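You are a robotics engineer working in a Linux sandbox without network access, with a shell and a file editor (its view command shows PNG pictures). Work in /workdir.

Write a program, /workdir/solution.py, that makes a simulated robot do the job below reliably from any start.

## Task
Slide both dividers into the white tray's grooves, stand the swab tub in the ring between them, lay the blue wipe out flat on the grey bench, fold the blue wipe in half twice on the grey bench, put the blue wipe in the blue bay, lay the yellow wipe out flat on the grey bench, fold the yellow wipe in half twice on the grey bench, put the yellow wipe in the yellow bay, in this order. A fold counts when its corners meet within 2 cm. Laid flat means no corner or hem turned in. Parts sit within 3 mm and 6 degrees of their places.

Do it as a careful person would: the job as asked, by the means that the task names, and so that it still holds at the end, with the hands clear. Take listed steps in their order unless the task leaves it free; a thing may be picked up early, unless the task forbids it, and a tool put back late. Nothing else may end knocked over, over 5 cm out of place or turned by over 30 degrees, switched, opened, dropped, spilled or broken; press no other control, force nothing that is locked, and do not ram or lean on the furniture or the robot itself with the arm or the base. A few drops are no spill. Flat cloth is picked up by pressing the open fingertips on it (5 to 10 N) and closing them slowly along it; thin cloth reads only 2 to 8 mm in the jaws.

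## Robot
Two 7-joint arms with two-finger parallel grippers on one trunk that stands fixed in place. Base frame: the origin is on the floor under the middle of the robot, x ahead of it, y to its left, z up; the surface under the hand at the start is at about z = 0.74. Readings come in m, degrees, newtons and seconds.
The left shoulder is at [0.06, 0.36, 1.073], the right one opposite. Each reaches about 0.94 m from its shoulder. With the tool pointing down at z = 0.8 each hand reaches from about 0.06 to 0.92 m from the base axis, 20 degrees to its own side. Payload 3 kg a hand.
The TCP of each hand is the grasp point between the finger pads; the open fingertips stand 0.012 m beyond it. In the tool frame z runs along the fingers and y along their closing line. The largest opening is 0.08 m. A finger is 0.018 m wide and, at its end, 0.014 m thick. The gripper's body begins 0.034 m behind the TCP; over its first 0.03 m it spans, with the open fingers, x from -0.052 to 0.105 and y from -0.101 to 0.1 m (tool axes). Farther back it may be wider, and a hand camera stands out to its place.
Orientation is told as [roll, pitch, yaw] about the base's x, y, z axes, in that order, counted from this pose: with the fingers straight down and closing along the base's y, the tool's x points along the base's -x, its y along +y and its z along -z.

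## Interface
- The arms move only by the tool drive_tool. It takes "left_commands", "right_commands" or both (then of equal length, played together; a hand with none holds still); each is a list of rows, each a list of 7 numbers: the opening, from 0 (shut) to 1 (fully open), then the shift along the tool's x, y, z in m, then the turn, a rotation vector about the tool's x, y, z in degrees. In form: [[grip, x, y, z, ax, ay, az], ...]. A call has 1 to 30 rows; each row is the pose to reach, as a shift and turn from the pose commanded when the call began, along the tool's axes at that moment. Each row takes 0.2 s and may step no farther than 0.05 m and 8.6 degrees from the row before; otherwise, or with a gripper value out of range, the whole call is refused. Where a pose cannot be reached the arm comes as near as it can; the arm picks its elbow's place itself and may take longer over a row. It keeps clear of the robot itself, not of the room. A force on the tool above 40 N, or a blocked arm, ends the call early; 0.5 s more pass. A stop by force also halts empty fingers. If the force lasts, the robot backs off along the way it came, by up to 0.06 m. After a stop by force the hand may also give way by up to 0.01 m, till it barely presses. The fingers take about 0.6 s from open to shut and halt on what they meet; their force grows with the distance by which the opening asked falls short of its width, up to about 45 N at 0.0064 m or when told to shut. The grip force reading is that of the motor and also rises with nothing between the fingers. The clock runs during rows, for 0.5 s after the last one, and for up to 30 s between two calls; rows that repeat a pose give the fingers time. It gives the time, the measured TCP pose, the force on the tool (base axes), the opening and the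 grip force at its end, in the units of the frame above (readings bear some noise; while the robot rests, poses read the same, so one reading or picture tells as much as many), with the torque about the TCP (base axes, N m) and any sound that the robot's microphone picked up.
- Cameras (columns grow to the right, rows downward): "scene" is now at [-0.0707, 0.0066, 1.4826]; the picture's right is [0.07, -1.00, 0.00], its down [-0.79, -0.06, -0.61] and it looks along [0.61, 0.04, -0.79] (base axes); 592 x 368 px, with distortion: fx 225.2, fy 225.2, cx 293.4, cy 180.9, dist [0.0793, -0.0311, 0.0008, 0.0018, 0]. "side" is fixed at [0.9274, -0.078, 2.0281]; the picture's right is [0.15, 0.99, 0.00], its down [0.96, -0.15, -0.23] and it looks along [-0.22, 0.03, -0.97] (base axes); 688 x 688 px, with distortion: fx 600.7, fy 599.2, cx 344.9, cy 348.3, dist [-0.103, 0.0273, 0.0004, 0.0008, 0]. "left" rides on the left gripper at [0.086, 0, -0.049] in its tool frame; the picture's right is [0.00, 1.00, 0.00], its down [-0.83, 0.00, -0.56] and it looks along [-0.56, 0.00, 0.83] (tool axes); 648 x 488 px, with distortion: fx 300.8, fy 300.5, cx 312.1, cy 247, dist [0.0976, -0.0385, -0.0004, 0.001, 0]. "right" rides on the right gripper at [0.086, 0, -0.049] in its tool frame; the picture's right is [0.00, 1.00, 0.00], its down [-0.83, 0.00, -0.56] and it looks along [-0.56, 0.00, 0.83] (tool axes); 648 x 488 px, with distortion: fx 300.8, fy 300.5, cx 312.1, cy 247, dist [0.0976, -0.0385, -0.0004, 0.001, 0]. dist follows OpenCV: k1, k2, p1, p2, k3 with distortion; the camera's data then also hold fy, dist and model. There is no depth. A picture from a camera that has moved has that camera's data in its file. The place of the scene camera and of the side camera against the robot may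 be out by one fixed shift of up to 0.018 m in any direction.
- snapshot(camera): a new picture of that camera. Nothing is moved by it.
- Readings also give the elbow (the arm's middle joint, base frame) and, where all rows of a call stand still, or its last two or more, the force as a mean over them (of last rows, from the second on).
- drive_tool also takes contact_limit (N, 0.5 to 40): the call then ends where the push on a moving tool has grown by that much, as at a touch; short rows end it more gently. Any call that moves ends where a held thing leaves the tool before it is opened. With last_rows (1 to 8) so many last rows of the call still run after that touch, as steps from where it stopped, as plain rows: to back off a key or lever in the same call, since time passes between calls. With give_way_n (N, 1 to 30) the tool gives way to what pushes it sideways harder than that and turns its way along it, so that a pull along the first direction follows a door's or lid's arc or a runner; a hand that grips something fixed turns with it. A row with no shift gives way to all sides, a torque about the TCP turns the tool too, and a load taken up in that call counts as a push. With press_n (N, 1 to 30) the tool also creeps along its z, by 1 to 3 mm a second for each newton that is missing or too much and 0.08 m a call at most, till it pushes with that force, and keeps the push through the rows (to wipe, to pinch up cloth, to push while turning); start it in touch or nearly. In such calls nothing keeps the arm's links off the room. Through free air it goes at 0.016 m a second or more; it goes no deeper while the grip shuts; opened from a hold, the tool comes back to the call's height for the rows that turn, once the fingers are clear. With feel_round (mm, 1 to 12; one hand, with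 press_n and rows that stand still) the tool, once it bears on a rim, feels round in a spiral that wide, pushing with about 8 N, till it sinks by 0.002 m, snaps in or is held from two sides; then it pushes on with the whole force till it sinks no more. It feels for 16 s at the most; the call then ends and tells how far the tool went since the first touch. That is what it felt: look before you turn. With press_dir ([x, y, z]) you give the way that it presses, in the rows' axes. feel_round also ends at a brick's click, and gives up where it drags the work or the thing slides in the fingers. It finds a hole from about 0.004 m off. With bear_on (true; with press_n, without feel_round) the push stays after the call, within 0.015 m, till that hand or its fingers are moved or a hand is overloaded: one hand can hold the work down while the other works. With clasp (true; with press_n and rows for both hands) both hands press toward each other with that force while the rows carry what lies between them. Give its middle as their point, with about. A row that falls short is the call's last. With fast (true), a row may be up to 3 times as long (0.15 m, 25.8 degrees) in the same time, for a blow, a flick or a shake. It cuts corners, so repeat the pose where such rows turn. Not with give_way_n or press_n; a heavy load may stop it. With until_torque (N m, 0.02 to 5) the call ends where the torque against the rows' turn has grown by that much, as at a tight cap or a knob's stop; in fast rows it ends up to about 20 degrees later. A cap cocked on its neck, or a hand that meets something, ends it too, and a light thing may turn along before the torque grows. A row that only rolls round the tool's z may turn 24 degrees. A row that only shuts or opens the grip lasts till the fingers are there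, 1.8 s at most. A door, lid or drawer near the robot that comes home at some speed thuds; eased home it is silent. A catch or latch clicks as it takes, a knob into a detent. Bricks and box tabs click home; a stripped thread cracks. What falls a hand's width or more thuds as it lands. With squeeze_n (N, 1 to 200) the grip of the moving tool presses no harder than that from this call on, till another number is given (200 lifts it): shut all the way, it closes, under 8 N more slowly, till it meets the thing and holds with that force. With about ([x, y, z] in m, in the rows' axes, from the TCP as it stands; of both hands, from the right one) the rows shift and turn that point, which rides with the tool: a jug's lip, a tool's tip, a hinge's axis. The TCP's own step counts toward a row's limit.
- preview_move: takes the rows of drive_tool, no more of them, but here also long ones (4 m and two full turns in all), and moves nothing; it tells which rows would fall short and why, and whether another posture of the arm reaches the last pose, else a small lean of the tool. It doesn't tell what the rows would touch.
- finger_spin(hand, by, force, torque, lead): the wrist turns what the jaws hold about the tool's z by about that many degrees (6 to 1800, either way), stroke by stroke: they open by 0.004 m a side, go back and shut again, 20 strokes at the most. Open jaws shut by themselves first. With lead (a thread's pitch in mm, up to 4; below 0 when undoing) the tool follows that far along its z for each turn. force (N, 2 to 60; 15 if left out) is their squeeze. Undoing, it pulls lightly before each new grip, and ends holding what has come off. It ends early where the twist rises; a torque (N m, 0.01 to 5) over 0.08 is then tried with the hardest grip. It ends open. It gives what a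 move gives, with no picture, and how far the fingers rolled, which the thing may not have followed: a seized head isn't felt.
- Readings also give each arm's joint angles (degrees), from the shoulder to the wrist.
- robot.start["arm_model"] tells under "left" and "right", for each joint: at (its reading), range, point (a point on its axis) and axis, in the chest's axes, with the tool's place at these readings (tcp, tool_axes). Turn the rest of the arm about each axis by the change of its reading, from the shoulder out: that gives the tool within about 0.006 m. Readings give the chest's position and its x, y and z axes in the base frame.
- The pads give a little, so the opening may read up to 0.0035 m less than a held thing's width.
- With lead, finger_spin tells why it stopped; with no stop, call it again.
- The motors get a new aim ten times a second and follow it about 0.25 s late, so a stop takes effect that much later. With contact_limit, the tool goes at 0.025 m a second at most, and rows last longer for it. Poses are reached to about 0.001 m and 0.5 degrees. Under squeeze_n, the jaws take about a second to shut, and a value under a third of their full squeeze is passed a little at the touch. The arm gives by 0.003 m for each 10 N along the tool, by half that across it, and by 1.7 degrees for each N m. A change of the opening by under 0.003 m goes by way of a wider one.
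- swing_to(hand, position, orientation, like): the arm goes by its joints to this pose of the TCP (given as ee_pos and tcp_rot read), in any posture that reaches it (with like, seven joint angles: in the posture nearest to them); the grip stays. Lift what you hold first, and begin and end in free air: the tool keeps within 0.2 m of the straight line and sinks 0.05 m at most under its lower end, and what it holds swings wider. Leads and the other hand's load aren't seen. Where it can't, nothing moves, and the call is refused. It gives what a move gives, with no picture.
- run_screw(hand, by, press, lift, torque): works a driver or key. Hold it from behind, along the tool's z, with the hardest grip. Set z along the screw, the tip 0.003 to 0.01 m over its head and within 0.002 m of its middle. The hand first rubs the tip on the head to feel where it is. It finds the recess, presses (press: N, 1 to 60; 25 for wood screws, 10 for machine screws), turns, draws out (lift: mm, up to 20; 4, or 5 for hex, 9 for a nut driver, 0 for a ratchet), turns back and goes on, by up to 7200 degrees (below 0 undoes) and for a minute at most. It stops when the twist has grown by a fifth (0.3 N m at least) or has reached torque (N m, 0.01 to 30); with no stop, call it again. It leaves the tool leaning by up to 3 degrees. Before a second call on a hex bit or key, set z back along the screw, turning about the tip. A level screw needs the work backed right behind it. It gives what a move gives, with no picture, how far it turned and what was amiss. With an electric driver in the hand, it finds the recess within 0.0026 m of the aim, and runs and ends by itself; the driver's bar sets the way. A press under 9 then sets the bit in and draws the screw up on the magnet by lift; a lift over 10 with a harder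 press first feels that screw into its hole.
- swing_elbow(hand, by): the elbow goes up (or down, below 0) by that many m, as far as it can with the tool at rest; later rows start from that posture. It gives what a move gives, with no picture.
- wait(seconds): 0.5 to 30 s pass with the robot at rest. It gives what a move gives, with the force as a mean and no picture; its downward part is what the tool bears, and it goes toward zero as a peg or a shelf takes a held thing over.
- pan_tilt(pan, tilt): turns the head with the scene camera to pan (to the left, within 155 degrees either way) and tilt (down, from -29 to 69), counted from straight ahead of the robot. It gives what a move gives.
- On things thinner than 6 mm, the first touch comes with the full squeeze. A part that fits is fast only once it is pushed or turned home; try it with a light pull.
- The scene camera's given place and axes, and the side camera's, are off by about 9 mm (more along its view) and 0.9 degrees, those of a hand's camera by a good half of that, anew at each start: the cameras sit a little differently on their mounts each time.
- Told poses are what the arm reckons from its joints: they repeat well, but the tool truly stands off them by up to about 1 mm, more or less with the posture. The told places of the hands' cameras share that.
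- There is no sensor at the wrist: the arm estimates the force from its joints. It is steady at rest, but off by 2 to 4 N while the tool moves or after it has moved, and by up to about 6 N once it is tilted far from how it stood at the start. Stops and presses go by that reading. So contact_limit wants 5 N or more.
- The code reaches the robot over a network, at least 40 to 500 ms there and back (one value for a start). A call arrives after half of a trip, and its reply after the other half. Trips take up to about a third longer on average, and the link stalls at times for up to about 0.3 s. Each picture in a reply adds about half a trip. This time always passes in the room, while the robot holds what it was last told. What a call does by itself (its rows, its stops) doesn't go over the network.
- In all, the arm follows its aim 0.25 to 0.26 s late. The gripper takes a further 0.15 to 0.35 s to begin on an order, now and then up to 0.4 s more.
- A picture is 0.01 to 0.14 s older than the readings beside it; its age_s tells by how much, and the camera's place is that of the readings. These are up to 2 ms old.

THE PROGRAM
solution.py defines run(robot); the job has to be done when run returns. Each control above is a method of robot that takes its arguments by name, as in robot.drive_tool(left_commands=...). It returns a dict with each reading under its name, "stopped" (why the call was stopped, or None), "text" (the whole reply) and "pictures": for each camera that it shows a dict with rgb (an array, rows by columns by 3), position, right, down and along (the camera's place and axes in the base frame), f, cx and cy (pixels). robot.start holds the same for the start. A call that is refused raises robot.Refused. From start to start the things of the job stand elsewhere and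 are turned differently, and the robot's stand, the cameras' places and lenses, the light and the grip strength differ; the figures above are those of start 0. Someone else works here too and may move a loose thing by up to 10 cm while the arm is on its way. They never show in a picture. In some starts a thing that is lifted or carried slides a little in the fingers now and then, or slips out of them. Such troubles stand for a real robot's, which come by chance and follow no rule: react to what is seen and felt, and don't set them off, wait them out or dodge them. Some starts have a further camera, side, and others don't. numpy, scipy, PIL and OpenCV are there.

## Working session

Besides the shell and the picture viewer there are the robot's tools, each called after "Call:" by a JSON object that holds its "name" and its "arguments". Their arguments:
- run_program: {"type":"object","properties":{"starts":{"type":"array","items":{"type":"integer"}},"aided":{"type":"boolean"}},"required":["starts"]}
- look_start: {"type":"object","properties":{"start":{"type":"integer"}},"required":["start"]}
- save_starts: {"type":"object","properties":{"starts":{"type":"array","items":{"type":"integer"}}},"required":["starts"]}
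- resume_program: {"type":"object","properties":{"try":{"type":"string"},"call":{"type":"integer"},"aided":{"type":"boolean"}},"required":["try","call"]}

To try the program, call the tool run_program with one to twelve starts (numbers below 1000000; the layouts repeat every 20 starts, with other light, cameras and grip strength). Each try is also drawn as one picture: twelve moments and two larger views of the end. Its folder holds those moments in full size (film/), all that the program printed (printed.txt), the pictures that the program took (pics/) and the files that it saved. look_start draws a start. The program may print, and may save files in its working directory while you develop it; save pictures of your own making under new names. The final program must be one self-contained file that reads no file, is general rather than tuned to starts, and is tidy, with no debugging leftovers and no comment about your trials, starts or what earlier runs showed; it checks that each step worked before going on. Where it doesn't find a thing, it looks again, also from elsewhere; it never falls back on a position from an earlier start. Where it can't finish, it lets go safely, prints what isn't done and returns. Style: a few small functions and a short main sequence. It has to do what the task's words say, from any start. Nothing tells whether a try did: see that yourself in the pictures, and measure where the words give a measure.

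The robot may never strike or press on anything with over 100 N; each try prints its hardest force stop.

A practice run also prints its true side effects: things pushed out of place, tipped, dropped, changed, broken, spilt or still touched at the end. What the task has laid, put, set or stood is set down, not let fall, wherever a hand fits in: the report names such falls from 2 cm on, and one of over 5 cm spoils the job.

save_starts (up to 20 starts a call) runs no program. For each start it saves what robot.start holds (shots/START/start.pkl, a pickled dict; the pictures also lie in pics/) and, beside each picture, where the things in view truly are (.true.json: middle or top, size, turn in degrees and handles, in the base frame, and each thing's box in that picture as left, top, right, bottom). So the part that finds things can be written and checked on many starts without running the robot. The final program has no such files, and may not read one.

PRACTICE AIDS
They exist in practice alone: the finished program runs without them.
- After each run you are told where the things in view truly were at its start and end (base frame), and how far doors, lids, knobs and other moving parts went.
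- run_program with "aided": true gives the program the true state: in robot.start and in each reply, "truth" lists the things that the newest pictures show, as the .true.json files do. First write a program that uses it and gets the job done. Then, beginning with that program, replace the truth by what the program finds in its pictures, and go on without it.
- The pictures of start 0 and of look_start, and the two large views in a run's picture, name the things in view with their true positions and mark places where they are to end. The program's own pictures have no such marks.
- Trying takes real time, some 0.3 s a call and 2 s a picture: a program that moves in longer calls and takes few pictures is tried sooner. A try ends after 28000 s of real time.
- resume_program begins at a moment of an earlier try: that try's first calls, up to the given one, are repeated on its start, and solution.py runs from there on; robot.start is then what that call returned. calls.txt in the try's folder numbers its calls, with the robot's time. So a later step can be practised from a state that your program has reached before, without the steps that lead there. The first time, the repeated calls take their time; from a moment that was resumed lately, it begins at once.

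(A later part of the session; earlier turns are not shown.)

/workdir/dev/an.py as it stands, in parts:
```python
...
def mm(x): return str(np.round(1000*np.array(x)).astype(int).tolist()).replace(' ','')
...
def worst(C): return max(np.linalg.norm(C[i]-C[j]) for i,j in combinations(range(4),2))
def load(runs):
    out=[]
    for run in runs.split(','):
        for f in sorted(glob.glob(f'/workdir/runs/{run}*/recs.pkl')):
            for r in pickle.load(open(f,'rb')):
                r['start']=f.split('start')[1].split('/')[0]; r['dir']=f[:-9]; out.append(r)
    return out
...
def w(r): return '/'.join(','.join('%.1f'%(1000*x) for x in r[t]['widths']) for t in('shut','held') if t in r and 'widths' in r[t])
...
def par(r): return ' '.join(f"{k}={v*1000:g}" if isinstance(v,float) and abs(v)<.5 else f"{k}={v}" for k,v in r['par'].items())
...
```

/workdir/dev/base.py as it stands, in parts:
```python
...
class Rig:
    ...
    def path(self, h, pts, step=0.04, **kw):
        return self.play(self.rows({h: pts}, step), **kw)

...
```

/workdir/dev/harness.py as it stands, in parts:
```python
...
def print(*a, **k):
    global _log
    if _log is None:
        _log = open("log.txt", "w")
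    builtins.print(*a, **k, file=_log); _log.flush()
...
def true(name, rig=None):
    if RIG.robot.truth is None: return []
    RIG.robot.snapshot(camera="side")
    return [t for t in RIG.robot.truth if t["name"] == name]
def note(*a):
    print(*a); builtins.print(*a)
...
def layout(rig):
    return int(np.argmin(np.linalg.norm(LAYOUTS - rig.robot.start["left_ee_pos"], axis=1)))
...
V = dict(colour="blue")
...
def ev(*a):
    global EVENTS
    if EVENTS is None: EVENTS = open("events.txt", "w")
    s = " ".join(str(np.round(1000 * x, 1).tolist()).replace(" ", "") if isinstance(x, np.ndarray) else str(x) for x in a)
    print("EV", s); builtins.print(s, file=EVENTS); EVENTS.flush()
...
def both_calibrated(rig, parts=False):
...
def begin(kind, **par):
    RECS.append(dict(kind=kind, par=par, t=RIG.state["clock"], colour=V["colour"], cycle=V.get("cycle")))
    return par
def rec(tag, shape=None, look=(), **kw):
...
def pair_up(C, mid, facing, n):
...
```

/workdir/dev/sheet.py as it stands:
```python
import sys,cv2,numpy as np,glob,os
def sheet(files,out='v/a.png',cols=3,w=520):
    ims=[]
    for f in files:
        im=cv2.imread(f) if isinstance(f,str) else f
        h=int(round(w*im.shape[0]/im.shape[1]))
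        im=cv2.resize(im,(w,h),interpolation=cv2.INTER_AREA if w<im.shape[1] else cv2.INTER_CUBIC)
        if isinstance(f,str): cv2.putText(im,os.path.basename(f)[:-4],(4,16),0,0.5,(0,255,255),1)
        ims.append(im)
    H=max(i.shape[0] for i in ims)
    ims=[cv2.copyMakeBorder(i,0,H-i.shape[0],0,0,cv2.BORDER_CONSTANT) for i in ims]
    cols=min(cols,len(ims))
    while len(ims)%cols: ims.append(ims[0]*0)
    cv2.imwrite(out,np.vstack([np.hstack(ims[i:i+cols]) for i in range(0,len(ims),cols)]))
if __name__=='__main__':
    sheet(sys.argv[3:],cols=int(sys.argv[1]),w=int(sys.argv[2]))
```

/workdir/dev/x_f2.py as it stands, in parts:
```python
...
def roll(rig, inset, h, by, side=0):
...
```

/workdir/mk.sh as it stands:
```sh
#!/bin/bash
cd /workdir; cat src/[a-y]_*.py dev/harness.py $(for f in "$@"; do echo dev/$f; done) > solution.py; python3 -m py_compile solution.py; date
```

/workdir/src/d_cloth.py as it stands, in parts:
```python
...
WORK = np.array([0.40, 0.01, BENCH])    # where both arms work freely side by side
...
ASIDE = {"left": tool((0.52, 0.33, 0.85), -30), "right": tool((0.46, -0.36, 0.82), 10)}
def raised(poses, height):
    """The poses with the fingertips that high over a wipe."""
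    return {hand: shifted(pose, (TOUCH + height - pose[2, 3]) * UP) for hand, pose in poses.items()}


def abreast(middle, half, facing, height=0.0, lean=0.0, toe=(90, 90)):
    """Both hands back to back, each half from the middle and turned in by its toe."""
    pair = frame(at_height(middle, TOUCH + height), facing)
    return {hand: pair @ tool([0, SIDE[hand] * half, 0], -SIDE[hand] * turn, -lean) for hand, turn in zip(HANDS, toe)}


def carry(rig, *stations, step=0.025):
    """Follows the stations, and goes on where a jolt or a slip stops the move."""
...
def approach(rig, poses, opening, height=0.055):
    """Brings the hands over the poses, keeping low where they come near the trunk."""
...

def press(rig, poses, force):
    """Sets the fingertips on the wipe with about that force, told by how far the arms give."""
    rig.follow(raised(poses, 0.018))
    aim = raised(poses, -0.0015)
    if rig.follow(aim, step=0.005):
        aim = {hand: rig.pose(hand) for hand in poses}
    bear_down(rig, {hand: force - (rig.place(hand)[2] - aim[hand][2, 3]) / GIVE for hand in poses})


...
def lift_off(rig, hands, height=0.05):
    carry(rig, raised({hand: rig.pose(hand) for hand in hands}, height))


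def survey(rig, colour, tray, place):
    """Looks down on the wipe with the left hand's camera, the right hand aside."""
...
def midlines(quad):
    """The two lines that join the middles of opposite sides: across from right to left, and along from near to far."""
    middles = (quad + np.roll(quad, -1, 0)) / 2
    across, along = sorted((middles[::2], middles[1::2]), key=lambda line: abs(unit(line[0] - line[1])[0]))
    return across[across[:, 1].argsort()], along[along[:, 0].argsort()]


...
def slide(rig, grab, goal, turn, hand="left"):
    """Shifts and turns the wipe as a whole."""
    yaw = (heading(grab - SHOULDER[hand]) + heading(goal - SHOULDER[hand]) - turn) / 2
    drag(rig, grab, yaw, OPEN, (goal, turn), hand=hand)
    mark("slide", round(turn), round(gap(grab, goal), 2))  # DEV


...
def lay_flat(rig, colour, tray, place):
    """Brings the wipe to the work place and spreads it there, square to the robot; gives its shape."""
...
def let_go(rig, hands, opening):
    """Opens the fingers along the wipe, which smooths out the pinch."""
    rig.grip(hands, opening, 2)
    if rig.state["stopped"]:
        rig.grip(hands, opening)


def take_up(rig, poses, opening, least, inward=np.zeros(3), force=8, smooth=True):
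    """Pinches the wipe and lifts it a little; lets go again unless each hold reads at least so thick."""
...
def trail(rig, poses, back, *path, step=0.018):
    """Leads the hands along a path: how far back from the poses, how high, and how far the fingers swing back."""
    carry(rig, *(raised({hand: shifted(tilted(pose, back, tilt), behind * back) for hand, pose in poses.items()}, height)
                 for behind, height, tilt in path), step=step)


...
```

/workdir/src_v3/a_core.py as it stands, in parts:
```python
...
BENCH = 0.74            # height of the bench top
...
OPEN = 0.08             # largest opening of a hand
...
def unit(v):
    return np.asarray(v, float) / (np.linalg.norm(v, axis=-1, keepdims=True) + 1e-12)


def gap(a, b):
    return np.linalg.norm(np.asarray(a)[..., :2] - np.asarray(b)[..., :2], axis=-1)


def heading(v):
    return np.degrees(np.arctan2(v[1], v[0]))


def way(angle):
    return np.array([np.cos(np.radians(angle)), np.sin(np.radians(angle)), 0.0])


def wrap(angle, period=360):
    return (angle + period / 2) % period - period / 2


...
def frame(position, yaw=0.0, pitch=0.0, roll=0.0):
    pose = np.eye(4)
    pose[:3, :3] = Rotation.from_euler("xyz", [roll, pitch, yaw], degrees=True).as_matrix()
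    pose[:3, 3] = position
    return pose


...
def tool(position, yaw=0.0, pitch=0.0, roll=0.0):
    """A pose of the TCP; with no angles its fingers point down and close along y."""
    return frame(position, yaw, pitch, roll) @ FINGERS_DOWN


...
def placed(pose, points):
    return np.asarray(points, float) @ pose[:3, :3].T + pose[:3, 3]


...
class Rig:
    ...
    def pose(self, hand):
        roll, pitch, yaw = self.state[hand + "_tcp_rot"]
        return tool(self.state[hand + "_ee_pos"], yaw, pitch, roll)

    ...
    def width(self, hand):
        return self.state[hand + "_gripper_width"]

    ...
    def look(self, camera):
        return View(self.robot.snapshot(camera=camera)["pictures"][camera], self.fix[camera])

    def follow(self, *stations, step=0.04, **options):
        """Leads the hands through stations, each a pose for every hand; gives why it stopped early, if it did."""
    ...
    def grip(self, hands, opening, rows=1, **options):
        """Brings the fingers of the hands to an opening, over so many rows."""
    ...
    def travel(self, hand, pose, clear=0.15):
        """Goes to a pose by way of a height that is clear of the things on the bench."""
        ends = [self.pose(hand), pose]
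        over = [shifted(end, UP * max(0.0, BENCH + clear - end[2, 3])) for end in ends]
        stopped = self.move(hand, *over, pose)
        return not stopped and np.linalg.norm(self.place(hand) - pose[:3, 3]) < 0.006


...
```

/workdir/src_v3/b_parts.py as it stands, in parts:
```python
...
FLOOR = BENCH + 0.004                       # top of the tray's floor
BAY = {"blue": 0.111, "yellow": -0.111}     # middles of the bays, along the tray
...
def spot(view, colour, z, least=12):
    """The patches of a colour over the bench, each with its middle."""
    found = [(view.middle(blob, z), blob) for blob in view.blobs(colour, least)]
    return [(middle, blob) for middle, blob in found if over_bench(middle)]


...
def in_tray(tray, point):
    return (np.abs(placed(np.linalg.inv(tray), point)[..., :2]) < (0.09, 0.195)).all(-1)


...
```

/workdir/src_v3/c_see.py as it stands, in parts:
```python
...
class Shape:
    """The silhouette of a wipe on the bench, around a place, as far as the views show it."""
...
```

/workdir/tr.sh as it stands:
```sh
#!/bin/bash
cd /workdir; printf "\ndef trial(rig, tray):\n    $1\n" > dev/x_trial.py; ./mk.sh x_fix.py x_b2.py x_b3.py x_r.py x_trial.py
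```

```bash
cd /workdir && cp -r src src_v4 && python3 - <<'E'
import re
s=open('src/d_cloth.py').read()
s=s.replace('''def press(rig, poses, force):
    """Sets the fingertips on the wipe with about that force, told by how far the arms give."""
    rig.follow(raised(poses, 0.018))
    aim = raised(poses, -0.0015)''','''def press(rig, poses, force, under=0.0015):
    """Sets the fingertips down with about that force, told by how far the arms give."""
    rig.follow(raised(poses, 0.018))
    aim = raised(poses, -under)''')
open('src/d_cloth.py','w').write(s)
E
cat > dev/x_b4.py <<'E'

def pick(*a):
    return a[RNG.integers(len(a))]

def held(rig, poses, **kw):
    rec("held", widths=np.array([rig.width(hand) for hand in poses]), **kw)

def done(rig, colour, tray):
    shape = survey(rig, colour, tray, WORK)
    rec("post", shape, back=way(180))
    return shape

def fold_once(rig, colour, tray, shape):
    p = begin("F1", op=0.03)
    (right, left), _ = midlines(shape.quad())
    middle, facing, half = (left + right) / 2, heading(left - right) - 90, gap(left, right) / 2 - 0.022
    middle = middle + 0.0005 * way(0)
    pair_up(rec("pre", shape, mid=middle, facing=facing), middle, facing, 1)
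    V["pics"] = 0
    for attempt in range(3):
        if take_up(rig, abreast(middle, half, facing), p["op"] + 0.01 * attempt, 0.0015):
            break
    else:
        return None
    poses = abreast(WORK - [0.04, 0, 0], half, 0)
    trail(rig, poses, way(0), (0.04, 0.1, 0), (0.17, 0.15, 0), step=0.025)
    rec("hang")
    trail(rig, poses, way(0), (0.17, 0.12, 0), (0.11, 0.088, 0), (0.06, 0.05, 0), (0, 0.006, 0))
    rec("down")
    let_go(rig, poses, 0.035)
    trail(rig, poses, way(0), (0, 0.003, 0), (-0.04, 0.003, 0), (-0.04, 0.023, 0), (-0.02, 0.06, 0), step=0.01)
    shape = survey(rig, colour, tray, WORK)
    rec("post", shape)
    return shape

def fold_again(rig, colour, tray, shape, **kw):
    p = begin("F2", **dict(dict(op=pick(0.064, 0.068), turn=pick(90, -90), end=pick("up", "tilt")), **kw))
    for _ in range(3):
        across, along = sorted(midlines(shape.quad()), key=lambda line: gap(*line))
        right, left = across[across[:, 1].argsort()]
        middle, facing = (left + right) / 2, heading(left - right) - 90
        if -8 < facing < 15 and gap(middle, WORK) < 0.04:
            break
        slide(rig, middle, WORK, 4 - facing if abs(facing) < 60 else wrap(4 - facing + 90, 180) + p["turn"])
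        shape = survey(rig, colour, tray, WORK)
    V["out"] = 1.5 * p["turn"]
    half = max(gap(left, right) / 2 - 0.017, 0.046)
    middle = middle + 0.0007 * way(0)
    pair_up(rec("pre", shape, mid=middle, facing=facing + 180), middle, facing + 180, 2)
    approach(rig, abreast(middle, half + 0.04, facing, lean=9), p["op"])
    ok = take_up(rig, abreast(middle, half, facing, lean=9), p["op"], 0.0027)
    V["pics"] = 1
    eye = ["left" if p["turn"] > 0 else "right"]
    if ok:
        poses, T = abreast(WORK + [0.05, 0, 0], half, 0, lean=9), 50
        trail(rig, poses, way(180), (0.05, 0.12, 0))
        rec("hang", look=eye)
        trail(rig, poses, way(180), (0.07, 0.135, 25), (0.13, 0.135, T), (0.245, 0.13, T), (0.245, 0.083, T), step=0.025)
        held(rig, poses)
        trail(rig, poses, way(180), (0.19, 0.07, T), (0.14, 0.052, 48), (0.06, 0.045, 44))
        if p["end"] == "up":
            trail(rig, poses, way(180), (0.04, 0.022, 27), (0.04, 0.01, 0), step=0.01)
            rec("down", look=eye)
            let_go(rig, poses, 0.03)
            rec("open", look=eye)
            lift_off(rig, poses)
        else:
            trail(rig, poses, way(180), (0.04, 0.034, 37), (0.02, 0.018, 25))
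            rec("down", look=eye)
            let_go(rig, poses, 0.035)
            rec("open", look=eye)
            trail(rig, poses, way(180), (-0.015, 0.018, 25), (-0.02, 0.04, 0), (0, 0.06, 0), step=0.01)
    carry(rig, abreast(WORK, half + 0.05, 0, 0.06, 9))
    return done(rig, colour, tray) if ok else None

def take_by_corner(rig, shape, outward, p):
    rec("pre", shape, back=way(outward))
    quad = shape.quad()
    quad = np.roll(quad, -(quad @ way(outward)).argmax(), 0)
    out = unit(unit(quad[0] - quad[1]) + unit(quad[0] - quad[3]))
    flip = 180 * (abs(wrap(heading(out) + 135)) < 60)
    approach(rig, {"left": ASIDE["left"]}, OPEN, 0.1)
    poses = {"right": tool(quad[0] - p["depth"] * out, heading(out) + flip)}
    approach(rig, poses, OPEN)
    press(rig, poses, p["force"], 0.003)
    rec("set", look=["right"], back=out)
    rig.grip(poses, 0.0, 12)
    rig.grip(poses, 0.0)
    rec("shut", widths=np.array([rig.width("right")]), look=["right"], back=out)
    trail(rig, poses, -out, (0.012, 0.04, 0), (0.06, 0.16, 0))
    held(rig, poses, back=out, hull=true(V["colour"] + " wipe"))
    return flip

def set_down(rig, poses, back, floor, behind):
    trail(rig, poses, back, (behind, 0.15, 0), (behind - 0.005, 0.085, 0), (0.02, 0.045, 0), (0, floor + 0.012, 0), (0, floor + 0.004, 0))
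    let_go(rig, poses, 0.028)
    lift_off(rig, poses, 0.045)
    rec("open", back=-back)
    rig.grip(poses, 0.0)
    trail(rig, poses, back, (0.015, 0.045, 0), (0.015, floor + 0.004, 0), (0.015, floor + 0.004, 0), (0.015, 0.035, 0), step=0.008)
    rec("dab0", back=-back)
    trail(rig, poses, back, (-0.003, 0.035, 0), (-0.003, floor + 0.004, 0), (-0.003, floor + 0.004, 0), (-0.003, 0.06, 0), step=0.008)
    rec("dab1", look=["right"], back=-back)

def tidy(rig, colour, tray, shape, **kw):
    p = begin("tidy", **dict(dict(depth=pick(0.02, 0.028), force=pick(0, 2)), **kw))
    flip = take_by_corner(rig, shape, V["out"], p)
    V["out"] = -45 if flip else 45
    out = way(V["out"])
    set_down(rig, {"right": tool(WORK + 0.06 * out, V["out"] + flip)}, -out, 0, 0.06)
    shape = survey(rig, colour, tray, WORK)
    rec("post", shape, back=out)
    return shape

def put_in_bay(rig, colour, tray, shape, **kw):
    p = begin("bay", **dict(dict(depth=pick(0.018, 0.025), force=pick(0, 2)), **kw))
    take_by_corner(rig, shape, V["out"], p)
    side = np.sign(BAY[colour])
    corner = tray @ frame([0.057, side * 0.166, 0], side * 45)
    poses, back = {"right": corner @ tool([-p["depth"], 0, 0])}, -corner[:3, 0]
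    carry(rig, raised({"right": rig.pose("right")}, 0.2), raised({"right": tray @ tool([0, 0.15, 0])}, 0.25))
    if side < 0:
        rig.state = rig.robot.swing_elbow(hand="right", by=0.1)
    trail(rig, poses, back, (0.045, 0.25, 0), step=0.03)
    set_down(rig, poses, back, 0.004, 0.045)
    rig.travel("right", tool(placed(tray, [0, BAY[colour], 0.25]), 0, 15))
    view = rig.look("right")
    rec("post", Shape([view], colour, placed(tray, [0, BAY[colour], 0]), z=FLOOR + 0.003, reach=0.1), back=-back)
    return True

def find_wipe(rig, colour, tray):
    found = [middle for middle, blob in spot(rig.look("scene"), colour, BENCH + 0.015, 20) if not in_tray(tray, middle)]
    return found[0] if found else WORK

def experiment(rig):
    global RNG
    RNG = np.random.default_rng(int(np.asarray(rig.robot.start["pictures"]["scene"]["rgb"]).sum()) + 1)
    tray = both_calibrated(rig, layout(rig) % 4 == 1)
    for V["cycle"], colour in enumerate(BAY):
        V["colour"] = colour
        ev("CYCLE")
        begin("flat")
        shape = lay_flat(rig, colour, tray, find_wipe(rig, colour, tray))
        rec("post", shape)
        for step in (fold_once, fold_again, tidy, put_in_bay):
            shape = step(rig, colour, tray, shape)
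            if shape is None: return note("stopped at", colour, step.__name__)
E
sed -i 's/x_b2.py x_b3.py/x_b4.py/' tr.sh
./tr.sh 'V["order"]=[2,3,0,1]; V["out"]=-45; return [(put_in_bay, dict(depth=0.02,force=1))]'
```

```text
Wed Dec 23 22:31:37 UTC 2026
```

Call:
{"name": "resume_program", "arguments": {"try": "034_start66", "call": 93, "aided": true}}

```text
start 66: the program ran to its end; ended at 221 s after 31 calls; force stops 0; side effects: none; picture: runs/041_start66/film.png
truly, at the start (base frame, m): red divider middle [0.793, -0.316, 0.774], turned -111.0 degrees; red divider middle [0.834, -0.332, 0.774], turned -111.0 degrees; swab tub middle [0.868, -0.104, 0.785], turned -23.0 degrees; blue wipe middle [0.686, 0.41, 0.756], its own corners [[0.635, 0.464, 0.741], [0.609, 0.399, 0.741], [0.679, 0.289, 0.742], [0.781, 0.454, 0.745]], 35% lying open; grey bench top [0.62, 0.052, 0.74], turned -90.0 degrees; blue bay top [0.64, -0.187, 0.744], turned 180.0 degrees; yellow wipe middle [0.79, 0.094, 0.756], its own corners [[0.83, 0.068, 0.741], [0.836, 0.187, 0.741], [0.764, 0.176, 0.745], [0.741, -0.019, 0.745]], 37% lying open; yellow bay top [0.64, -0.409, 0.744], turned 180.0 degrees; white tray middle [0.64, -0.298, 0.762], turned 180.0 degrees
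truly, at the end (base frame, m): red divider middle [0.793, -0.316, 0.774], turned -111.0 degrees; red divider middle [0.834, -0.332, 0.774], turned -111.0 degrees; swab tub middle [0.868, -0.104, 0.785], turned -23.0 degrees; blue wipe middle [0.686, 0.41, 0.756], its own corners [[0.635, 0.464, 0.741], [0.609, 0.399, 0.741], [0.679, 0.289, 0.742], [0.781, 0.454, 0.745]], 35% lying open; grey bench top [0.62, 0.052, 0.74], turned -90.0 degrees; blue bay top [0.64, -0.187, 0.744], turned -180.0 degrees; yellow wipe middle [0.643, -0.408, 0.749], its own corners [[0.68, -0.462, 0.752], [0.7, -0.463, 0.745], [0.701, -0.465, 0.759], [0.7, -0.464, 0.749]], 26% lying open; yellow bay top [0.64, -0.409, 0.744], turned -180.0 degrees; white tray middle [0.64, -0.298, 0.762], turned -180.0 degrees; black slotted rest middle [0.813, -0.324, 0.75], turned -111.0 degrees
real 144 elbows [0.392, -0.3953]
```

```bash
cd /workdir && cat > dev/steps.py <<'E'
import sys; sys.path.insert(0,'/workdir/dev')
from an import *
import os
who=os.environ.get('WHO','').split()
for r in load(sys.argv[1]):
    if r['kind'] in sys.argv[2:] and (not who or f"{r['start']}.{r['cycle']}" in who):
        print(r['start'],r['cycle'],r['kind'],par(r),w(r))
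        for t,s in r.items():
            if isinstance(s,dict) and 'C' in s and r['order'] and worst(s['C'])<0.15:
                b=s.get('back',way(180)); A=np.array([b,np.cross(b,[0,0,1]),[0,0,1]])
                C=s['C'][r['order']]; R=(C-C[3])[:3]@A.T
                print('  ',t,s['n'],'d',mm(R[:,0]),'e',mm(R[:,1]),'z',mm(R[:,2]),'W',mm(worst(C)),'top',mm(s['top']-.74),'ob',mm(A@(C[3]-s['poses']['right'][:3,3])))
E
python3 dev/steps.py 041 bay; sed -n 5,16p runs/041_start66/log.txt | cut -c1-130; TOP=100 python3 dev/pics.py 041 bay set:right,shut:right,dab1:right,post:right 4 400
```

```text
66 0 bay depth=20 force=1 3.8/3.8
   pre 2 d [8,8,6] e [-3,-5,-6] z [4,3,1] W 10 top 14 ob [-230,-210,-81]
   set 9 d [8,8,6] e [-3,-5,-6] z [4,3,1] W 10 top 14 ob [10,4,-12]
   shut 13 d [6,0,-12] e [-3,0,2] z [25,10,10] W 26 top 34 ob [8,-1,-10]
   held 16 d [7,1,-11] e [-3,0,1] z [27,12,12] W 28 top 192 ob [7,-1,-12]
   open 23 d [6,1,-9] e [11,7,16] z [30,16,14] W 33 top 37 ob [15,-7,-53]
   dab0 26 d [1,1,-15] e [1,1,13] z [17,6,8] W 22 top 22 ob [37,-3,-44]
   dab1 29 d [2,1,-15] e [1,1,13] z [14,4,7] W 22 top 19 ob [18,-2,-69]
   post 31 d [2,1,-15] e [1,1,13] z [14,4,7] W 22 top 19 ob [80,-4,-249]
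[4] t174.8  r:[0.4422,-0.0388,0.8075][-0.7,0.1,-45.5] F[-1.6,-1.4,-0.9] w0.08 ey-0.26 j[23,21,14,136,-13,23,94]
[5] t175.5  r:[0.4418,-0.0383,0.7725][0.3,0.1,-44.8] F[0.1,-0.1,1.0] w0.08 ey-0.25 j[26,27,11,135,-16,18,96]
[6] t177.1  r:[0.4413,-0.0389,0.7529][0.0,0.0,-44.9] F[0.2,0.9,3.8] w0.08 ey-0.24 j[27,30,9,134,-17,16,97]
[7] t177.9  r:[0.4416,-0.0387,0.7529][0.0,0.0,-44.9] F[0.4,0.0,3.2] w0.08 ey-0.24 j[27,30,9,134,-17,16,97]
[8] snap right #1
[9] snap side #2
[10] t192.9  r:[0.4415,-0.039,0.7529][0.0,0.0,-44.9] F[-0.6,-0.1,2.6] w0.0038 ey-0.24 j[27,30,9,134,-17,16,97]
[11] t193.7  r:[0.4415,-0.039,0.7529][0.0,0.0,-44.9] F[-0.7,-0.5,2.4] w0.0038 ey-0.24 j[27,30,9,134,-17,16,97]
[12] snap right #3
[13] snap side #4
[14] t196.7  r:[0.398,0.0032,0.9136][0.0,-0.1,-44.9] F[1.4,0.6,-1.9] w0.0038 ey-0.29 j[26,6,20,137,-3,36,94]
[15] snap side #5
```

View /workdir/v/a.png

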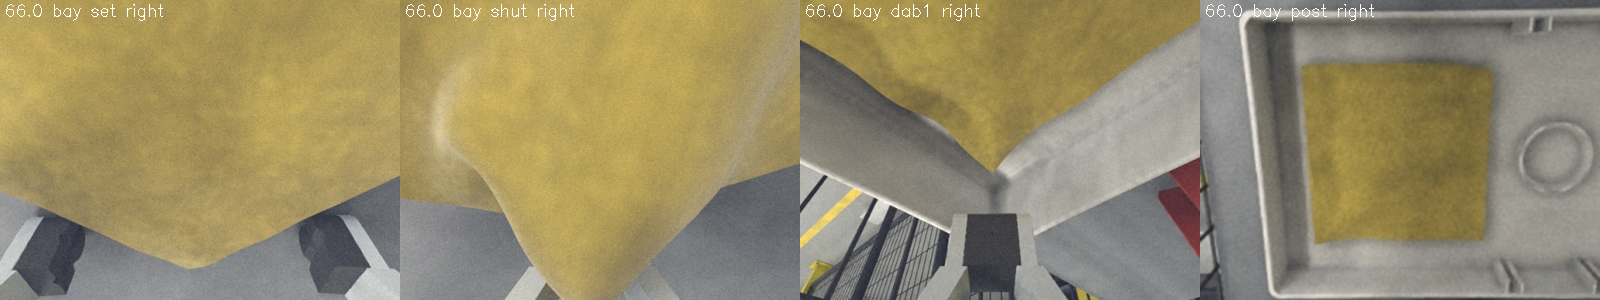

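```bash
cd /workdir && python3 - <<'E'
s=open('dev/x_b4.py').read()
s=s.replace('''    press(rig, poses, p["force"], 0.003)
    rec("set", look=["right"], back=out)
    rig.grip(poses, 0.0, 12)
''','''    press(rig, poses, 1, 0.003)
    if p["slow"]:
        rig.state = rig.robot.drive_tool(right_commands=[[1 - k / 20, 0.0002 * (k % 2), 0, 0, 0, 0, 0] for k in range(1, 21)])
''').replace("force=pick(0, 2)","slow=pick(0, 1)")
open('dev/x_b4.py','w').write(s)
E
./mk.sh x_b4.py
```

```text
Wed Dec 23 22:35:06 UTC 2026
```

Call:
{"name": "run_program", "arguments": {"starts": [100,101,102,103,104,105,106,107,108,109,111,113], "aided": true}}

```text
start 100: the program ran to its end; ended at 713 s after 407 calls; force stops 5, the hardest at 50 N; side effects: wipe yellow is still touched; picture: runs/042_start100/film.png
truly, at the start (base frame, m): red divider middle [0.792, -0.352, 0.774], turned -83.0 degrees; red divider middle [0.836, -0.346, 0.774], turned -83.0 degrees; swab tub middle [0.794, -0.056, 0.785], turned -125.0 degrees; blue wipe middle [0.674, 0.419, 0.758], its own corners [[0.61, 0.477, 0.741], [0.615, 0.39, 0.741], [0.664, 0.314, 0.741], [0.759, 0.481, 0.745]], 32% lying open; grey bench top [0.62, 0.052, 0.74], turned -90.0 degrees; blue bay top [0.64, -0.187, 0.744], turned 180.0 degrees; yellow wipe middle [0.702, 0.123, 0.755], its own corners [[0.743, 0.062, 0.741], [0.78, 0.173, 0.764], [0.65, 0.233, 0.741], [0.632, 0.016, 0.745]], 43% lying open; yellow bay top [0.64, -0.409, 0.744], turned 180.0 degrees; white tray middle [0.64, -0.298, 0.762], turned 180.0 degrees; black slotted rest middle [0.814, -0.349, 0.75], turned -83.0 degrees
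truly, at the end (base frame, m): red divider middle [0.792, -0.352, 0.774], turned -83.0 degrees; red divider middle [0.836, -0.346, 0.774], turned -83.0 degrees; swab tub middle [0.794, -0.056, 0.785], turned -125.0 degrees; blue wipe middle [0.458, -0.284, 0.748], its own corners [[0.494, -0.397, 0.743], [0.504, -0.33, 0.744], [0.494, -0.327, 0.742], [0.494, -0.308, 0.743]], 25% lying open; grey bench top [0.62, 0.052, 0.74], turned -90.0 degrees; blue bay top [0.634, -0.189, 0.744], turned 179.0 degrees; yellow wipe middle [0.611, -0.411, 0.896], its own corners [[0.657, -0.407, 0.979], [0.663, -0.41, 0.796], [0.676, -0.438, 0.817], [0.661, -0.409, 0.977]], 12% lying open; yellow bay top [0.629, -0.41, 0.744], turned 179.0 degrees; white tray middle [0.631, -0.3, 0.762], turned 179.0 degrees; black slotted rest middle [0.814, -0.349, 0.75], turned -83.0 degrees
real 1452 elbows [0.419, -0.3677]

start 101: the program ran to its end; ended at 638 s after 334 calls; force stops 3, the hardest at 40 N; side effects: none; picture: runs/042_start101/film.png
truly, at the start (base frame, m): red divider middle [0.843, -0.231, 0.774], turned -113.0 degrees; red divider middle [0.883, -0.248, 0.774], turned -113.0 degrees; swab tub middle [0.779, -0.055, 0.785], turned -73.0 degrees; blue wipe middle [0.677, 0.401, 0.758], its own corners [[0.597, 0.415, 0.741], [0.633, 0.354, 0.741], [0.696, 0.306, 0.741], [0.733, 0.494, 0.746]], 33% lying open; grey bench top [0.62, 0.052, 0.74], turned -90.0 degrees; blue bay top [0.64, -0.187, 0.744], turned 180.0 degrees; yellow wipe middle [0.753, 0.086, 0.755], its own corners [[0.783, 0.037, 0.743], [0.818, 0.166, 0.741], [0.717, 0.175, 0.741], [0.715, -0.03, 0.746]], 39% lying open; yellow bay top [0.64, -0.409, 0.744], turned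 180.0 degrees; white tray middle [0.64, -0.298, 0.762], turned 180.0 degrees; black slotted rest middle [0.863, -0.239, 0.75], turned -113.0 degrees
truly, at the end (base frame, m): red divider middle [0.641, -0.326, 0.772], turned -180.0 degrees; red divider middle [0.641, -0.269, 0.773], turned -180.0 degrees; swab tub middle [0.64, -0.297, 0.789], turned 173.0 degrees; blue wipe middle [0.546, -0.27, 0.768], its own corners [[0.509, -0.189, 0.741], [0.62, -0.196, 0.745], [0.576, -0.222, 0.752], [0.447, -0.345, 0.749]], 38% lying open; grey bench top [0.62, 0.052, 0.74], turned -90.0 degrees; blue bay top [0.64, -0.187, 0.744], turned -180.0 degrees; yellow wipe middle [0.635, -0.402, 0.751], its own corners [[0.685, -0.47, 0.748], [0.677, -0.453, 0.776], [0.686, -0.463, 0.748], [0.683, -0.469, 0.745]], 26% lying open; yellow bay top [0.64, -0.409, 0.744], turned -180.0 degrees; white tray middle [0.64, -0.298, 0.762], turned -180.0 degrees; black slotted rest middle [0.863, -0.239, 0.75], turned -113.0 degrees
real 1325 elbows [0.439, -0.3609]

start 102: the program ran to its end; ended at 539 s after 289 calls; force stops 4, the hardest at 40 N; side effects: none; picture: runs/042_start102/film.png
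truly, at the start (base frame, m): red divider middle [0.787, -0.265, 0.774], turned -75.0 degrees; red divider middle [0.83, -0.254, 0.774], turned -75.0 degrees; swab tub middle [0.857, -0.039, 0.785], turned -138.0 degrees; blue wipe middle [0.616, 0.391, 0.757], its own corners [[0.575, 0.424, 0.741], [0.547, 0.365, 0.759], [0.615, 0.264, 0.741], [0.724, 0.431, 0.746]], 37% lying open; grey bench top [0.62, 0.052, 0.74], turned -90.0 degrees; blue bay top [0.64, -0.187, 0.744], turned 180.0 degrees; yellow wipe middle [0.771, 0.077, 0.754], its own corners [[0.806, 0.043, 0.742], [0.837, 0.151, 0.751], [0.709, 0.172, 0.741], [0.714, -0.045, 0.744]], 46% lying open; yellow bay top [0.64, -0.409, 0.744], turned 180.0 degrees; white tray middle [0.64, -0.298, 0.762], turned 180.0 degrees; black slotted rest middle [0.809, -0.259, 0.75], turned -75.0 degrees
truly, at the end (base frame, m): red divider middle [0.787, -0.265, 0.774], turned -75.0 degrees; red divider middle [0.83, -0.254, 0.774], turned -75.0 degrees; swab tub middle [0.857, -0.039, 0.785], turned -138.0 degrees; blue wipe middle [0.659, -0.182, 0.756], its own corners [[0.663, -0.175, 0.745], [0.581, -0.139, 0.756], [0.579, -0.139, 0.746], [0.628, -0.144, 0.745]], 23% lying open; grey bench top [0.62, 0.052, 0.74], turned -90.0 degrees; blue bay top [0.64, -0.187, 0.744], turned 180.0 degrees; yellow wipe middle [0.645, -0.408, 0.751], its own corners [[0.708, -0.46, 0.747], [0.698, -0.468, 0.745], [0.699, -0.469, 0.752], [0.692, -0.464, 0.745]], 25% lying open; yellow bay top [0.64, -0.409, 0.744], turned 180.0 degrees; white tray middle [0.64, -0.298, 0.762], turned 180.0 degrees; black slotted rest middle [0.809, -0.259, 0.75], turned -75.0 degrees
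real 1055 elbows [0.425, -0.3719]

start 103: the program ran to its end; ended at 566 s after 273 calls; force stops 3, the hardest at 40 N; side effects: none; picture: runs/042_start103/film.png
truly, at the start (base frame, m): red divider middle [0.795, -0.312, 0.774], turned -96.0 degrees; red divider middle [0.838, -0.316, 0.774], turned -96.0 degrees; swab tub middle [0.788, -0.166, 0.785], turned 70.0 degrees; blue wipe middle [0.693, 0.393, 0.76], its own corners [[0.632, 0.452, 0.741], [0.615, 0.366, 0.741], [0.679, 0.309, 0.741], [0.775, 0.453, 0.745]], 32% lying open; grey bench top [0.62, 0.052, 0.74], turned -90.0 degrees; blue bay top [0.64, -0.187, 0.744], turned 180.0 degrees; yellow wipe middle [0.723, 0.1, 0.756], its own corners [[0.755, 0.063, 0.741], [0.803, 0.145, 0.779], [0.685, 0.211, 0.741], [0.63, 0.009, 0.743]], 42% lying open; yellow bay top [0.64, -0.409, 0.744], turned 180.0 degrees; white tray middle [0.64, -0.298, 0.762], turned 180.0 degrees; black slotted rest middle [0.816, -0.314, 0.75], turned -96.0 degrees
truly, at the end (base frame, m): red divider middle [0.795, -0.312, 0.774], turned -96.0 degrees; red divider middle [0.838, -0.316, 0.774], turned -96.0 degrees; swab tub middle [0.788, -0.166, 0.785], turned 70.0 degrees; blue wipe middle [0.637, -0.185, 0.748], its own corners [[0.684, -0.118, 0.747], [0.687, -0.12, 0.749], [0.688, -0.12, 0.753], [0.675, -0.117, 0.755]], 26% lying open; grey bench top [0.62, 0.052, 0.74], turned -90.0 degrees; blue bay top [0.64, -0.187, 0.744], turned 180.0 degrees; yellow wipe middle [0.642, -0.403, 0.751], its own corners [[0.704, -0.458, 0.749], [0.703, -0.453, 0.757], [0.698, -0.461, 0.745], [0.699, -0.461, 0.747]], 25% lying open; yellow bay top [0.64, -0.409, 0.744], turned 180.0 degrees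; white tray middle [0.64, -0.298, 0.762], turned 180.0 degrees; black slotted rest middle [0.816, -0.314, 0.75], turned -96.0 degrees
real 1144 elbows [0.4151, -0.3682]

start 104: the program ran to its end; ended at 597 s after 332 calls; force stops 2, the hardest at 40 N; side effects: wipe blue on the floor; picture: runs/042_start104/film.png
truly, at the start (base frame, m): red divider middle [0.839, -0.273, 0.774], turned -86.0 degrees; red divider middle [0.883, -0.27, 0.774], turned -86.0 degrees; swab tub middle [0.773, -0.015, 0.785], turned -66.0 degrees; blue wipe middle [0.641, 0.398, 0.76], its own corners [[0.567, 0.417, 0.742], [0.586, 0.33, 0.741], [0.659, 0.294, 0.741], [0.713, 0.483, 0.745]], 36% lying open; grey bench top [0.62, 0.052, 0.74], turned -90.0 degrees; blue bay top [0.64, -0.187, 0.744], turned 180.0 degrees; yellow wipe middle [0.701, 0.117, 0.753], its own corners [[0.721, 0.088, 0.747], [0.755, 0.193, 0.742], [0.653, 0.213, 0.741], [0.648, -0.001, 0.743]], 42% lying open; yellow bay top [0.64, -0.409, 0.744], turned 180.0 degrees; white tray middle [0.64, -0.298, 0.762], turned 180.0 degrees; black slotted rest middle [0.861, -0.272, 0.75], turned -86.0 degrees
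truly, at the end (base frame, m): red divider middle [0.839, -0.273, 0.774], turned -86.0 degrees; red divider middle [0.883, -0.27, 0.774], turned -86.0 degrees; swab tub middle [0.773, -0.015, 0.785], turned -66.0 degrees; grey bench top [0.62, 0.052, 0.74], turned -90.0 degrees; blue bay top [0.64, -0.187, 0.744], turned 180.0 degrees; yellow wipe middle [0.648, -0.403, 0.752], its own corners [[0.691, -0.451, 0.745], [0.707, -0.458, 0.745], [0.68, -0.454, 0.745], [0.696, -0.451, 0.747]], 24% lying open; yellow bay top [0.64, -0.409, 0.744], turned 180.0 degrees; white tray middle [0.64, -0.298, 0.762], turned 180.0 degrees; black slotted rest middle [0.861, -0.272, 0.75], turned -86.0 degrees
real 1315 elbows [0.4129, -0.3719]

start 105: the program ran to its end; ended at 521 s after 281 calls; force stops 2, the hardest at 40 N; side effects: none; picture: runs/042_start105/film.png
truly, at the start (base frame, m): red divider middle [0.778, -0.306, 0.774], turned -83.0 degrees; red divider middle [0.821, -0.3, 0.774], turned -83.0 degrees; swab tub middle [0.869, -0.039, 0.785], turned -48.0 degrees; blue wipe middle [0.634, 0.424, 0.758], its own corners [[0.59, 0.472, 0.741], [0.557, 0.397, 0.741], [0.609, 0.329, 0.741], [0.739, 0.453, 0.745]], 35% lying open; grey bench top [0.62, 0.052, 0.74], turned -90.0 degrees; blue bay top [0.64, -0.187, 0.744], turned 180.0 degrees; yellow wipe middle [0.716, 0.098, 0.755], its own corners [[0.749, 0.073, 0.745], [0.762, 0.186, 0.769], [0.677, 0.193, 0.741], [0.667, -0.021, 0.743]], 40% lying open; yellow bay top [0.64, -0.409, 0.744], turned 180.0 degrees; white tray middle [0.64, -0.298, 0.762], turned 180.0 degrees; black slotted rest middle [0.799, -0.303, 0.75], turned -83.0 degrees
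truly, at the end (base frame, m): red divider middle [0.778, -0.306, 0.774], turned -83.0 degrees; red divider middle [0.821, -0.3, 0.774], turned -83.0 degrees; swab tub middle [0.869, -0.039, 0.785], turned -48.0 degrees; blue wipe middle [0.638, -0.185, 0.753], its own corners [[0.69, -0.135, 0.75], [0.654, -0.123, 0.749], [0.705, -0.129, 0.752], [0.691, -0.121, 0.745]], 26% lying open; grey bench top [0.62, 0.052, 0.74], turned -90.0 degrees; blue bay top [0.64, -0.187, 0.744], turned 180.0 degrees; yellow wipe middle [0.645, -0.401, 0.752], its own corners [[0.698, -0.457, 0.746], [0.689, -0.452, 0.745], [0.699, -0.465, 0.748], [0.698, -0.462, 0.746]], 26% lying open; yellow bay top [0.64, -0.409, 0.744], turned 180.0 degrees; white tray middle [0.64, -0.298, 0.762], turned 180.0 degrees; black slotted rest middle [0.799, -0.303, 0.75], turned -83.0 degrees
real 1096 elbows [0.4231, -0.369]

start 106: the program ran to its end; ended at 545 s after 297 calls; force stops 2, the hardest at 40 N; side effects: none; picture: runs/042_start106/film.png
truly, at the start (base frame, m): red divider middle [0.793, -0.316, 0.774], turned -111.0 degrees; red divider middle [0.834, -0.333, 0.774], turned -111.0 degrees; swab tub middle [0.868, -0.104, 0.785], turned -23.0 degrees; blue wipe middle [0.686, 0.41, 0.756], its own corners [[0.636, 0.464, 0.741], [0.609, 0.399, 0.741], [0.679, 0.289, 0.742], [0.781, 0.454, 0.745]], 35% lying open; grey bench top [0.62, 0.052, 0.74], turned -90.0 degrees; blue bay top [0.64, -0.187, 0.744], turned 180.0 degrees; yellow wipe middle [0.79, 0.093, 0.756], its own corners [[0.83, 0.067, 0.741], [0.836, 0.187, 0.741], [0.764, 0.175, 0.745], [0.741, -0.019, 0.745]], 37% lying open; yellow bay top [0.64, -0.409, 0.744], turned 180.0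 degrees; white tray middle [0.64, -0.298, 0.762], turned 180.0 degrees; black slotted rest middle [0.813, -0.325, 0.75], turned -111.0 degrees
truly, at the end (base frame, m): red divider middle [0.793, -0.316, 0.774], turned -111.0 degrees; red divider middle [0.834, -0.333, 0.774], turned -111.0 degrees; swab tub middle [0.868, -0.104, 0.785], turned -23.0 degrees; blue wipe middle [0.651, -0.188, 0.754], its own corners [[0.701, -0.123, 0.745], [0.704, -0.13, 0.745], [0.706, -0.128, 0.75], [0.69, -0.146, 0.745]], 24% lying open; grey bench top [0.62, 0.052, 0.74], turned -90.0 degrees; blue bay top [0.64, -0.187, 0.744], turned 180.0 degrees; yellow wipe middle [0.641, -0.4, 0.749], its own corners [[0.697, -0.464, 0.745], [0.663, -0.42, 0.763], [0.696, -0.455, 0.747], [0.688, -0.456, 0.747]], 27% lying open; yellow bay top [0.64, -0.409, 0.744], turned 180.0 degrees; white tray middle [0.64, -0.298, 0.762], turned 180.0 degrees; black slotted rest middle [0.813, -0.325, 0.75], turned -111.0 degrees
real 1117 elbows [0.4199, -0.3709]

start 107: the program ran to its end; ended at 583 s after 291 calls; force stops 2, the hardest at 40 N; side effects: none; picture: runs/042_start107/film.png
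truly, at the start (base frame, m): red divider middle [0.805, -0.308, 0.774], turned -111.0 degrees; red divider middle [0.846, -0.323, 0.774], turned -111.0 degrees; swab tub middle [0.833, -0.005, 0.785], turned -55.0 degrees; blue wipe middle [0.664, 0.406, 0.757], its own corners [[0.613, 0.418, 0.741], [0.618, 0.337, 0.745], [0.72, 0.308, 0.744], [0.718, 0.498, 0.746]], 37% lying open; grey bench top [0.62, 0.052, 0.74], turned -90.0 degrees; blue bay top [0.64, -0.187, 0.744], turned 180.0 degrees; yellow wipe middle [0.735, 0.11, 0.755], its own corners [[0.754, 0.07, 0.741], [0.819, 0.147, 0.769], [0.664, 0.217, 0.741], [0.672, 0.008, 0.744]], 40% lying open; yellow bay top [0.64, -0.409, 0.744], turned 180.0 degrees; white tray middle [0.64, -0.298, 0.762], turned 180.0 degrees; black slotted rest middle [0.826, -0.316, 0.75], turned -111.0 degrees
truly, at the end (base frame, m): red divider middle [0.805, -0.308, 0.774], turned -111.0 degrees; red divider middle [0.846, -0.323, 0.774], turned -111.0 degrees; swab tub middle [0.833, -0.005, 0.785], turned -55.0 degrees; blue wipe middle [0.505, -0.348, 0.755], its own corners [[0.433, -0.281, 0.751], [0.465, -0.288, 0.766], [0.516, -0.268, 0.744], [0.441, -0.33, 0.741]], 26% lying open; grey bench top [0.62, 0.052, 0.74], turned -90.0 degrees; blue bay top [0.64, -0.187, 0.744], turned -180.0 degrees; yellow wipe middle [0.634, -0.411, 0.752], its own corners [[0.685, -0.471, 0.748], [0.648, -0.445, 0.773], [0.694, -0.452, 0.749], [0.694, -0.457, 0.752]], 25% lying open; yellow bay top [0.64, -0.409, 0.744], turned -180.0 degrees; white tray middle [0.64, -0.298, 0.762], turned -180.0 degrees; black slotted rest middle [0.826, -0.316, 0.75], turned -111.0 degrees
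real 1272 elbows [0.4102, -0.3688]

start 108: the program ran to its end; ended at 568 s after 286 calls; force stops 3, the hardest at 40 N; side effects: none; picture: runs/042_start108/film.png
truly, at the start (base frame, m): red divider middle [0.791, -0.253, 0.774], turned -87.0 degrees; red divider middle [0.835, -0.251, 0.774], turned -87.0 degrees; swab tub middle [0.765, 0.014, 0.785], turned -134.0 degrees; blue wipe middle [0.636, 0.381, 0.758], its own corners [[0.57, 0.433, 0.741], [0.545, 0.347, 0.741], [0.638, 0.279, 0.741], [0.719, 0.454, 0.745]], 35% lying open; grey bench top [0.62, 0.052, 0.74], turned -90.0 degrees; blue bay top [0.64, -0.187, 0.744], turned 180.0 degrees; yellow wipe middle [0.729, 0.118, 0.755], its own corners [[0.767, 0.065, 0.741], [0.823, 0.164, 0.753], [0.689, 0.229, 0.741], [0.659, 0.021, 0.742]], 41% lying open; yellow bay top [0.64, -0.409, 0.744], turned 180.0 degrees; white tray middle [0.64, -0.298, 0.762], turned 180.0 degrees; black slotted rest middle [0.813, -0.252, 0.75], turned -87.0 degrees
truly, at the end (base frame, m): red divider middle [0.791, -0.253, 0.774], turned -87.0 degrees; red divider middle [0.835, -0.251, 0.774], turned -87.0 degrees; swab tub middle [0.765, 0.014, 0.785], turned -134.0 degrees; blue wipe middle [0.637, -0.192, 0.751], its own corners [[0.692, -0.126, 0.75], [0.693, -0.136, 0.746], [0.692, -0.137, 0.745], [0.699, -0.139, 0.752]], 27% lying open; grey bench top [0.62, 0.052, 0.74], turned -90.0 degrees; blue bay top [0.64, -0.187, 0.744], turned 180.0 degrees; yellow wipe middle [0.643, -0.396, 0.752], its own corners [[0.695, -0.466, 0.745], [0.674, -0.464, 0.747], [0.681, -0.448, 0.746], [0.677, -0.459, 0.745]], 24% lying open; yellow bay top [0.64, -0.409, 0.744], turned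 180.0 degrees; white tray middle [0.64, -0.298, 0.762], turned 180.0 degrees; black slotted rest middle [0.813, -0.252, 0.75], turned -87.0 degrees
real 1112 elbows [0.412, -0.3679]

start 109: the program ran to its end; ended at 598 s after 315 calls; force stops 4, the hardest at 40 N; side effects: none; picture: runs/042_start109/film.png
truly, at the start (base frame, m): red divider middle [0.812, -0.229, 0.774], turned -108.0 degrees; red divider middle [0.854, -0.242, 0.774], turned -108.0 degrees; swab tub middle [0.752, -0.049, 0.785], turned 128.0 degrees; blue wipe middle [0.724, 0.392, 0.759], its own corners [[0.656, 0.408, 0.741], [0.681, 0.325, 0.741], [0.761, 0.298, 0.741], [0.769, 0.486, 0.745]], 33% lying open; grey bench top [0.62, 0.052, 0.74], turned -90.0 degrees; blue bay top [0.64, -0.187, 0.744], turned 180.0 degrees; yellow wipe middle [0.74, 0.113, 0.754], its own corners [[0.76, 0.07, 0.744], [0.802, 0.183, 0.76], [0.705, 0.212, 0.741], [0.695, 0.004, 0.747]], 38% lying open; yellow bay top [0.64, -0.409, 0.744], turned 180.0 degrees; white tray middle [0.64, -0.298, 0.762], turned 180.0 degrees; black slotted rest middle [0.833, -0.235, 0.75], turned -108.0 degrees
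truly, at the end (base frame, m): red divider middle [0.812, -0.229, 0.774], turned -108.0 degrees; red divider middle [0.854, -0.242, 0.774], turned -108.0 degrees; swab tub middle [0.752, -0.049, 0.785], turned 128.0 degrees; blue wipe middle [0.566, -0.279, 0.766], its own corners [[0.466, -0.366, 0.759], [0.632, -0.245, 0.762], [0.664, -0.212, 0.746], [0.628, -0.304, 0.751]], 34% lying open; grey bench top [0.62, 0.052, 0.74], turned -90.0 degrees; blue bay top [0.64, -0.187, 0.744], turned -180.0 degrees; yellow wipe middle [0.644, -0.403, 0.75], its own corners [[0.707, -0.454, 0.751], [0.693, -0.451, 0.745], [0.704, -0.461, 0.746], [0.705, -0.459, 0.747]], 26% lying open; yellow bay top [0.64, -0.409, 0.744], turned -180.0 degrees; white tray middle [0.64, -0.298, 0.762], turned -180.0 degrees; black slotted rest middle [0.833, -0.235, 0.75], turned -108.0 degrees
real 1313 elbows [0.3891, -0.3689]

start 111: the program ran to its end; ended at 569 s after 290 calls; force stops 3, the hardest at 40 N; side effects: none; picture: runs/042_start111/film.png
truly, at the start (base frame, m): red divider middle [0.777, -0.239, 0.774], turned -99.0 degrees; red divider middle [0.82, -0.246, 0.774], turned -99.0 degrees; swab tub middle [0.68, -0.018, 0.785], turned -155.0 degrees; blue wipe middle [0.658, 0.434, 0.758], its own corners [[0.607, 0.449, 0.741], [0.624, 0.37, 0.752], [0.66, 0.337, 0.741], [0.749, 0.492, 0.748]], 31% lying open; grey bench top [0.62, 0.052, 0.74], turned -90.0 degrees; blue bay top [0.64, -0.187, 0.744], turned 180.0 degrees; yellow wipe middle [0.818, 0.145, 0.757], its own corners [[0.858, 0.11, 0.741], [0.862, 0.23, 0.762], [0.766, 0.224, 0.743], [0.803, 0.032, 0.747]], 34% lying open; yellow bay top [0.64, -0.409, 0.744], turned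 180.0 degrees; white tray middle [0.64, -0.298, 0.762], turned 180.0 degrees; black slotted rest middle [0.799, -0.243, 0.75], turned -99.0 degrees
truly, at the end (base frame, m): red divider middle [0.777, -0.239, 0.774], turned -99.0 degrees; red divider middle [0.82, -0.246, 0.774], turned -99.0 degrees; swab tub middle [0.573, -0.048, 0.785], turned -28.0 degrees; blue wipe middle [0.557, -0.26, 0.764], its own corners [[0.462, -0.367, 0.759], [0.629, -0.261, 0.761], [0.664, -0.236, 0.755], [0.637, -0.273, 0.745]], 33% lying open; grey bench top [0.62, 0.052, 0.74], turned -90.0 degrees; blue bay top [0.64, -0.187, 0.744], turned 180.0 degrees; yellow wipe middle [0.637, -0.42, 0.751], its own corners [[0.696, -0.475, 0.747], [0.693, -0.465, 0.745], [0.697, -0.477, 0.752], [0.699, -0.475, 0.749]], 25% lying open; yellow bay top [0.64, -0.409, 0.744], turned 180.0 degrees; white tray middle [0.64, -0.298, 0.762], turned 180.0 degrees; black slotted rest middle [0.799, -0.243, 0.75], turned -99.0 degrees
real 1277 elbows [0.402, -0.3899]

start 113: the program ran to its end; ended at 469 s after 275 calls; force stops 2, the hardest at 40 N; side effects: wipe yellow is still touched; picture: runs/042_start113/film.png
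truly, at the start (base frame, m): red divider middle [0.806, -0.373, 0.774], turned -117.0 degrees; red divider middle [0.845, -0.394, 0.774], turned -117.0 degrees; swab tub middle [0.716, -0.089, 0.785], turned -150.0 degrees; blue wipe middle [0.717, 0.312, 0.758], its own corners [[0.645, 0.371, 0.744], [0.645, 0.277, 0.741], [0.7, 0.226, 0.743], [0.807, 0.375, 0.746]], 34% lying open; grey bench top [0.62, 0.002, 0.74], turned -90.0 degrees; blue bay top [0.64, -0.237, 0.744], turned 180.0 degrees; yellow wipe middle [0.721, 0.026, 0.756], its own corners [[0.733, -0.03, 0.741], [0.812, 0.035, 0.773], [0.68, 0.143, 0.741], [0.634, -0.059, 0.742]], 40% lying open; yellow bay top [0.64, -0.459, 0.744], turned 180.0 degrees; white tray middle [0.64, -0.348, 0.762], turned 180.0 degrees
truly, at the end (base frame, m): red divider middle [0.806, -0.373, 0.774], turned -117.0 degrees; red divider middle [0.845, -0.394, 0.774], turned -117.0 degrees; swab tub middle [0.716, -0.089, 0.785], turned -150.0 degrees; blue wipe middle [0.643, -0.241, 0.752], its own corners [[0.698, -0.176, 0.748], [0.69, -0.19, 0.75], [0.684, -0.178, 0.754], [0.693, -0.189, 0.745]], 25% lying open; grey bench top [0.62, 0.002, 0.74], turned -90.0 degrees; blue bay top [0.64, -0.237, 0.744], turned 180.0 degrees; yellow wipe middle [0.613, -0.462, 0.895], its own corners [[0.656, -0.425, 0.792], [0.649, -0.43, 0.787], [0.653, -0.448, 0.965], [0.649, -0.46, 0.994]], 8% lying open; white tray middle [0.64, -0.348, 0.762], turned 180.0 degrees; black slotted rest middle [0.825, -0.383, 0.75], turned -117.0 degrees
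real 1018 elbows [0.4091, -0.3809]
```

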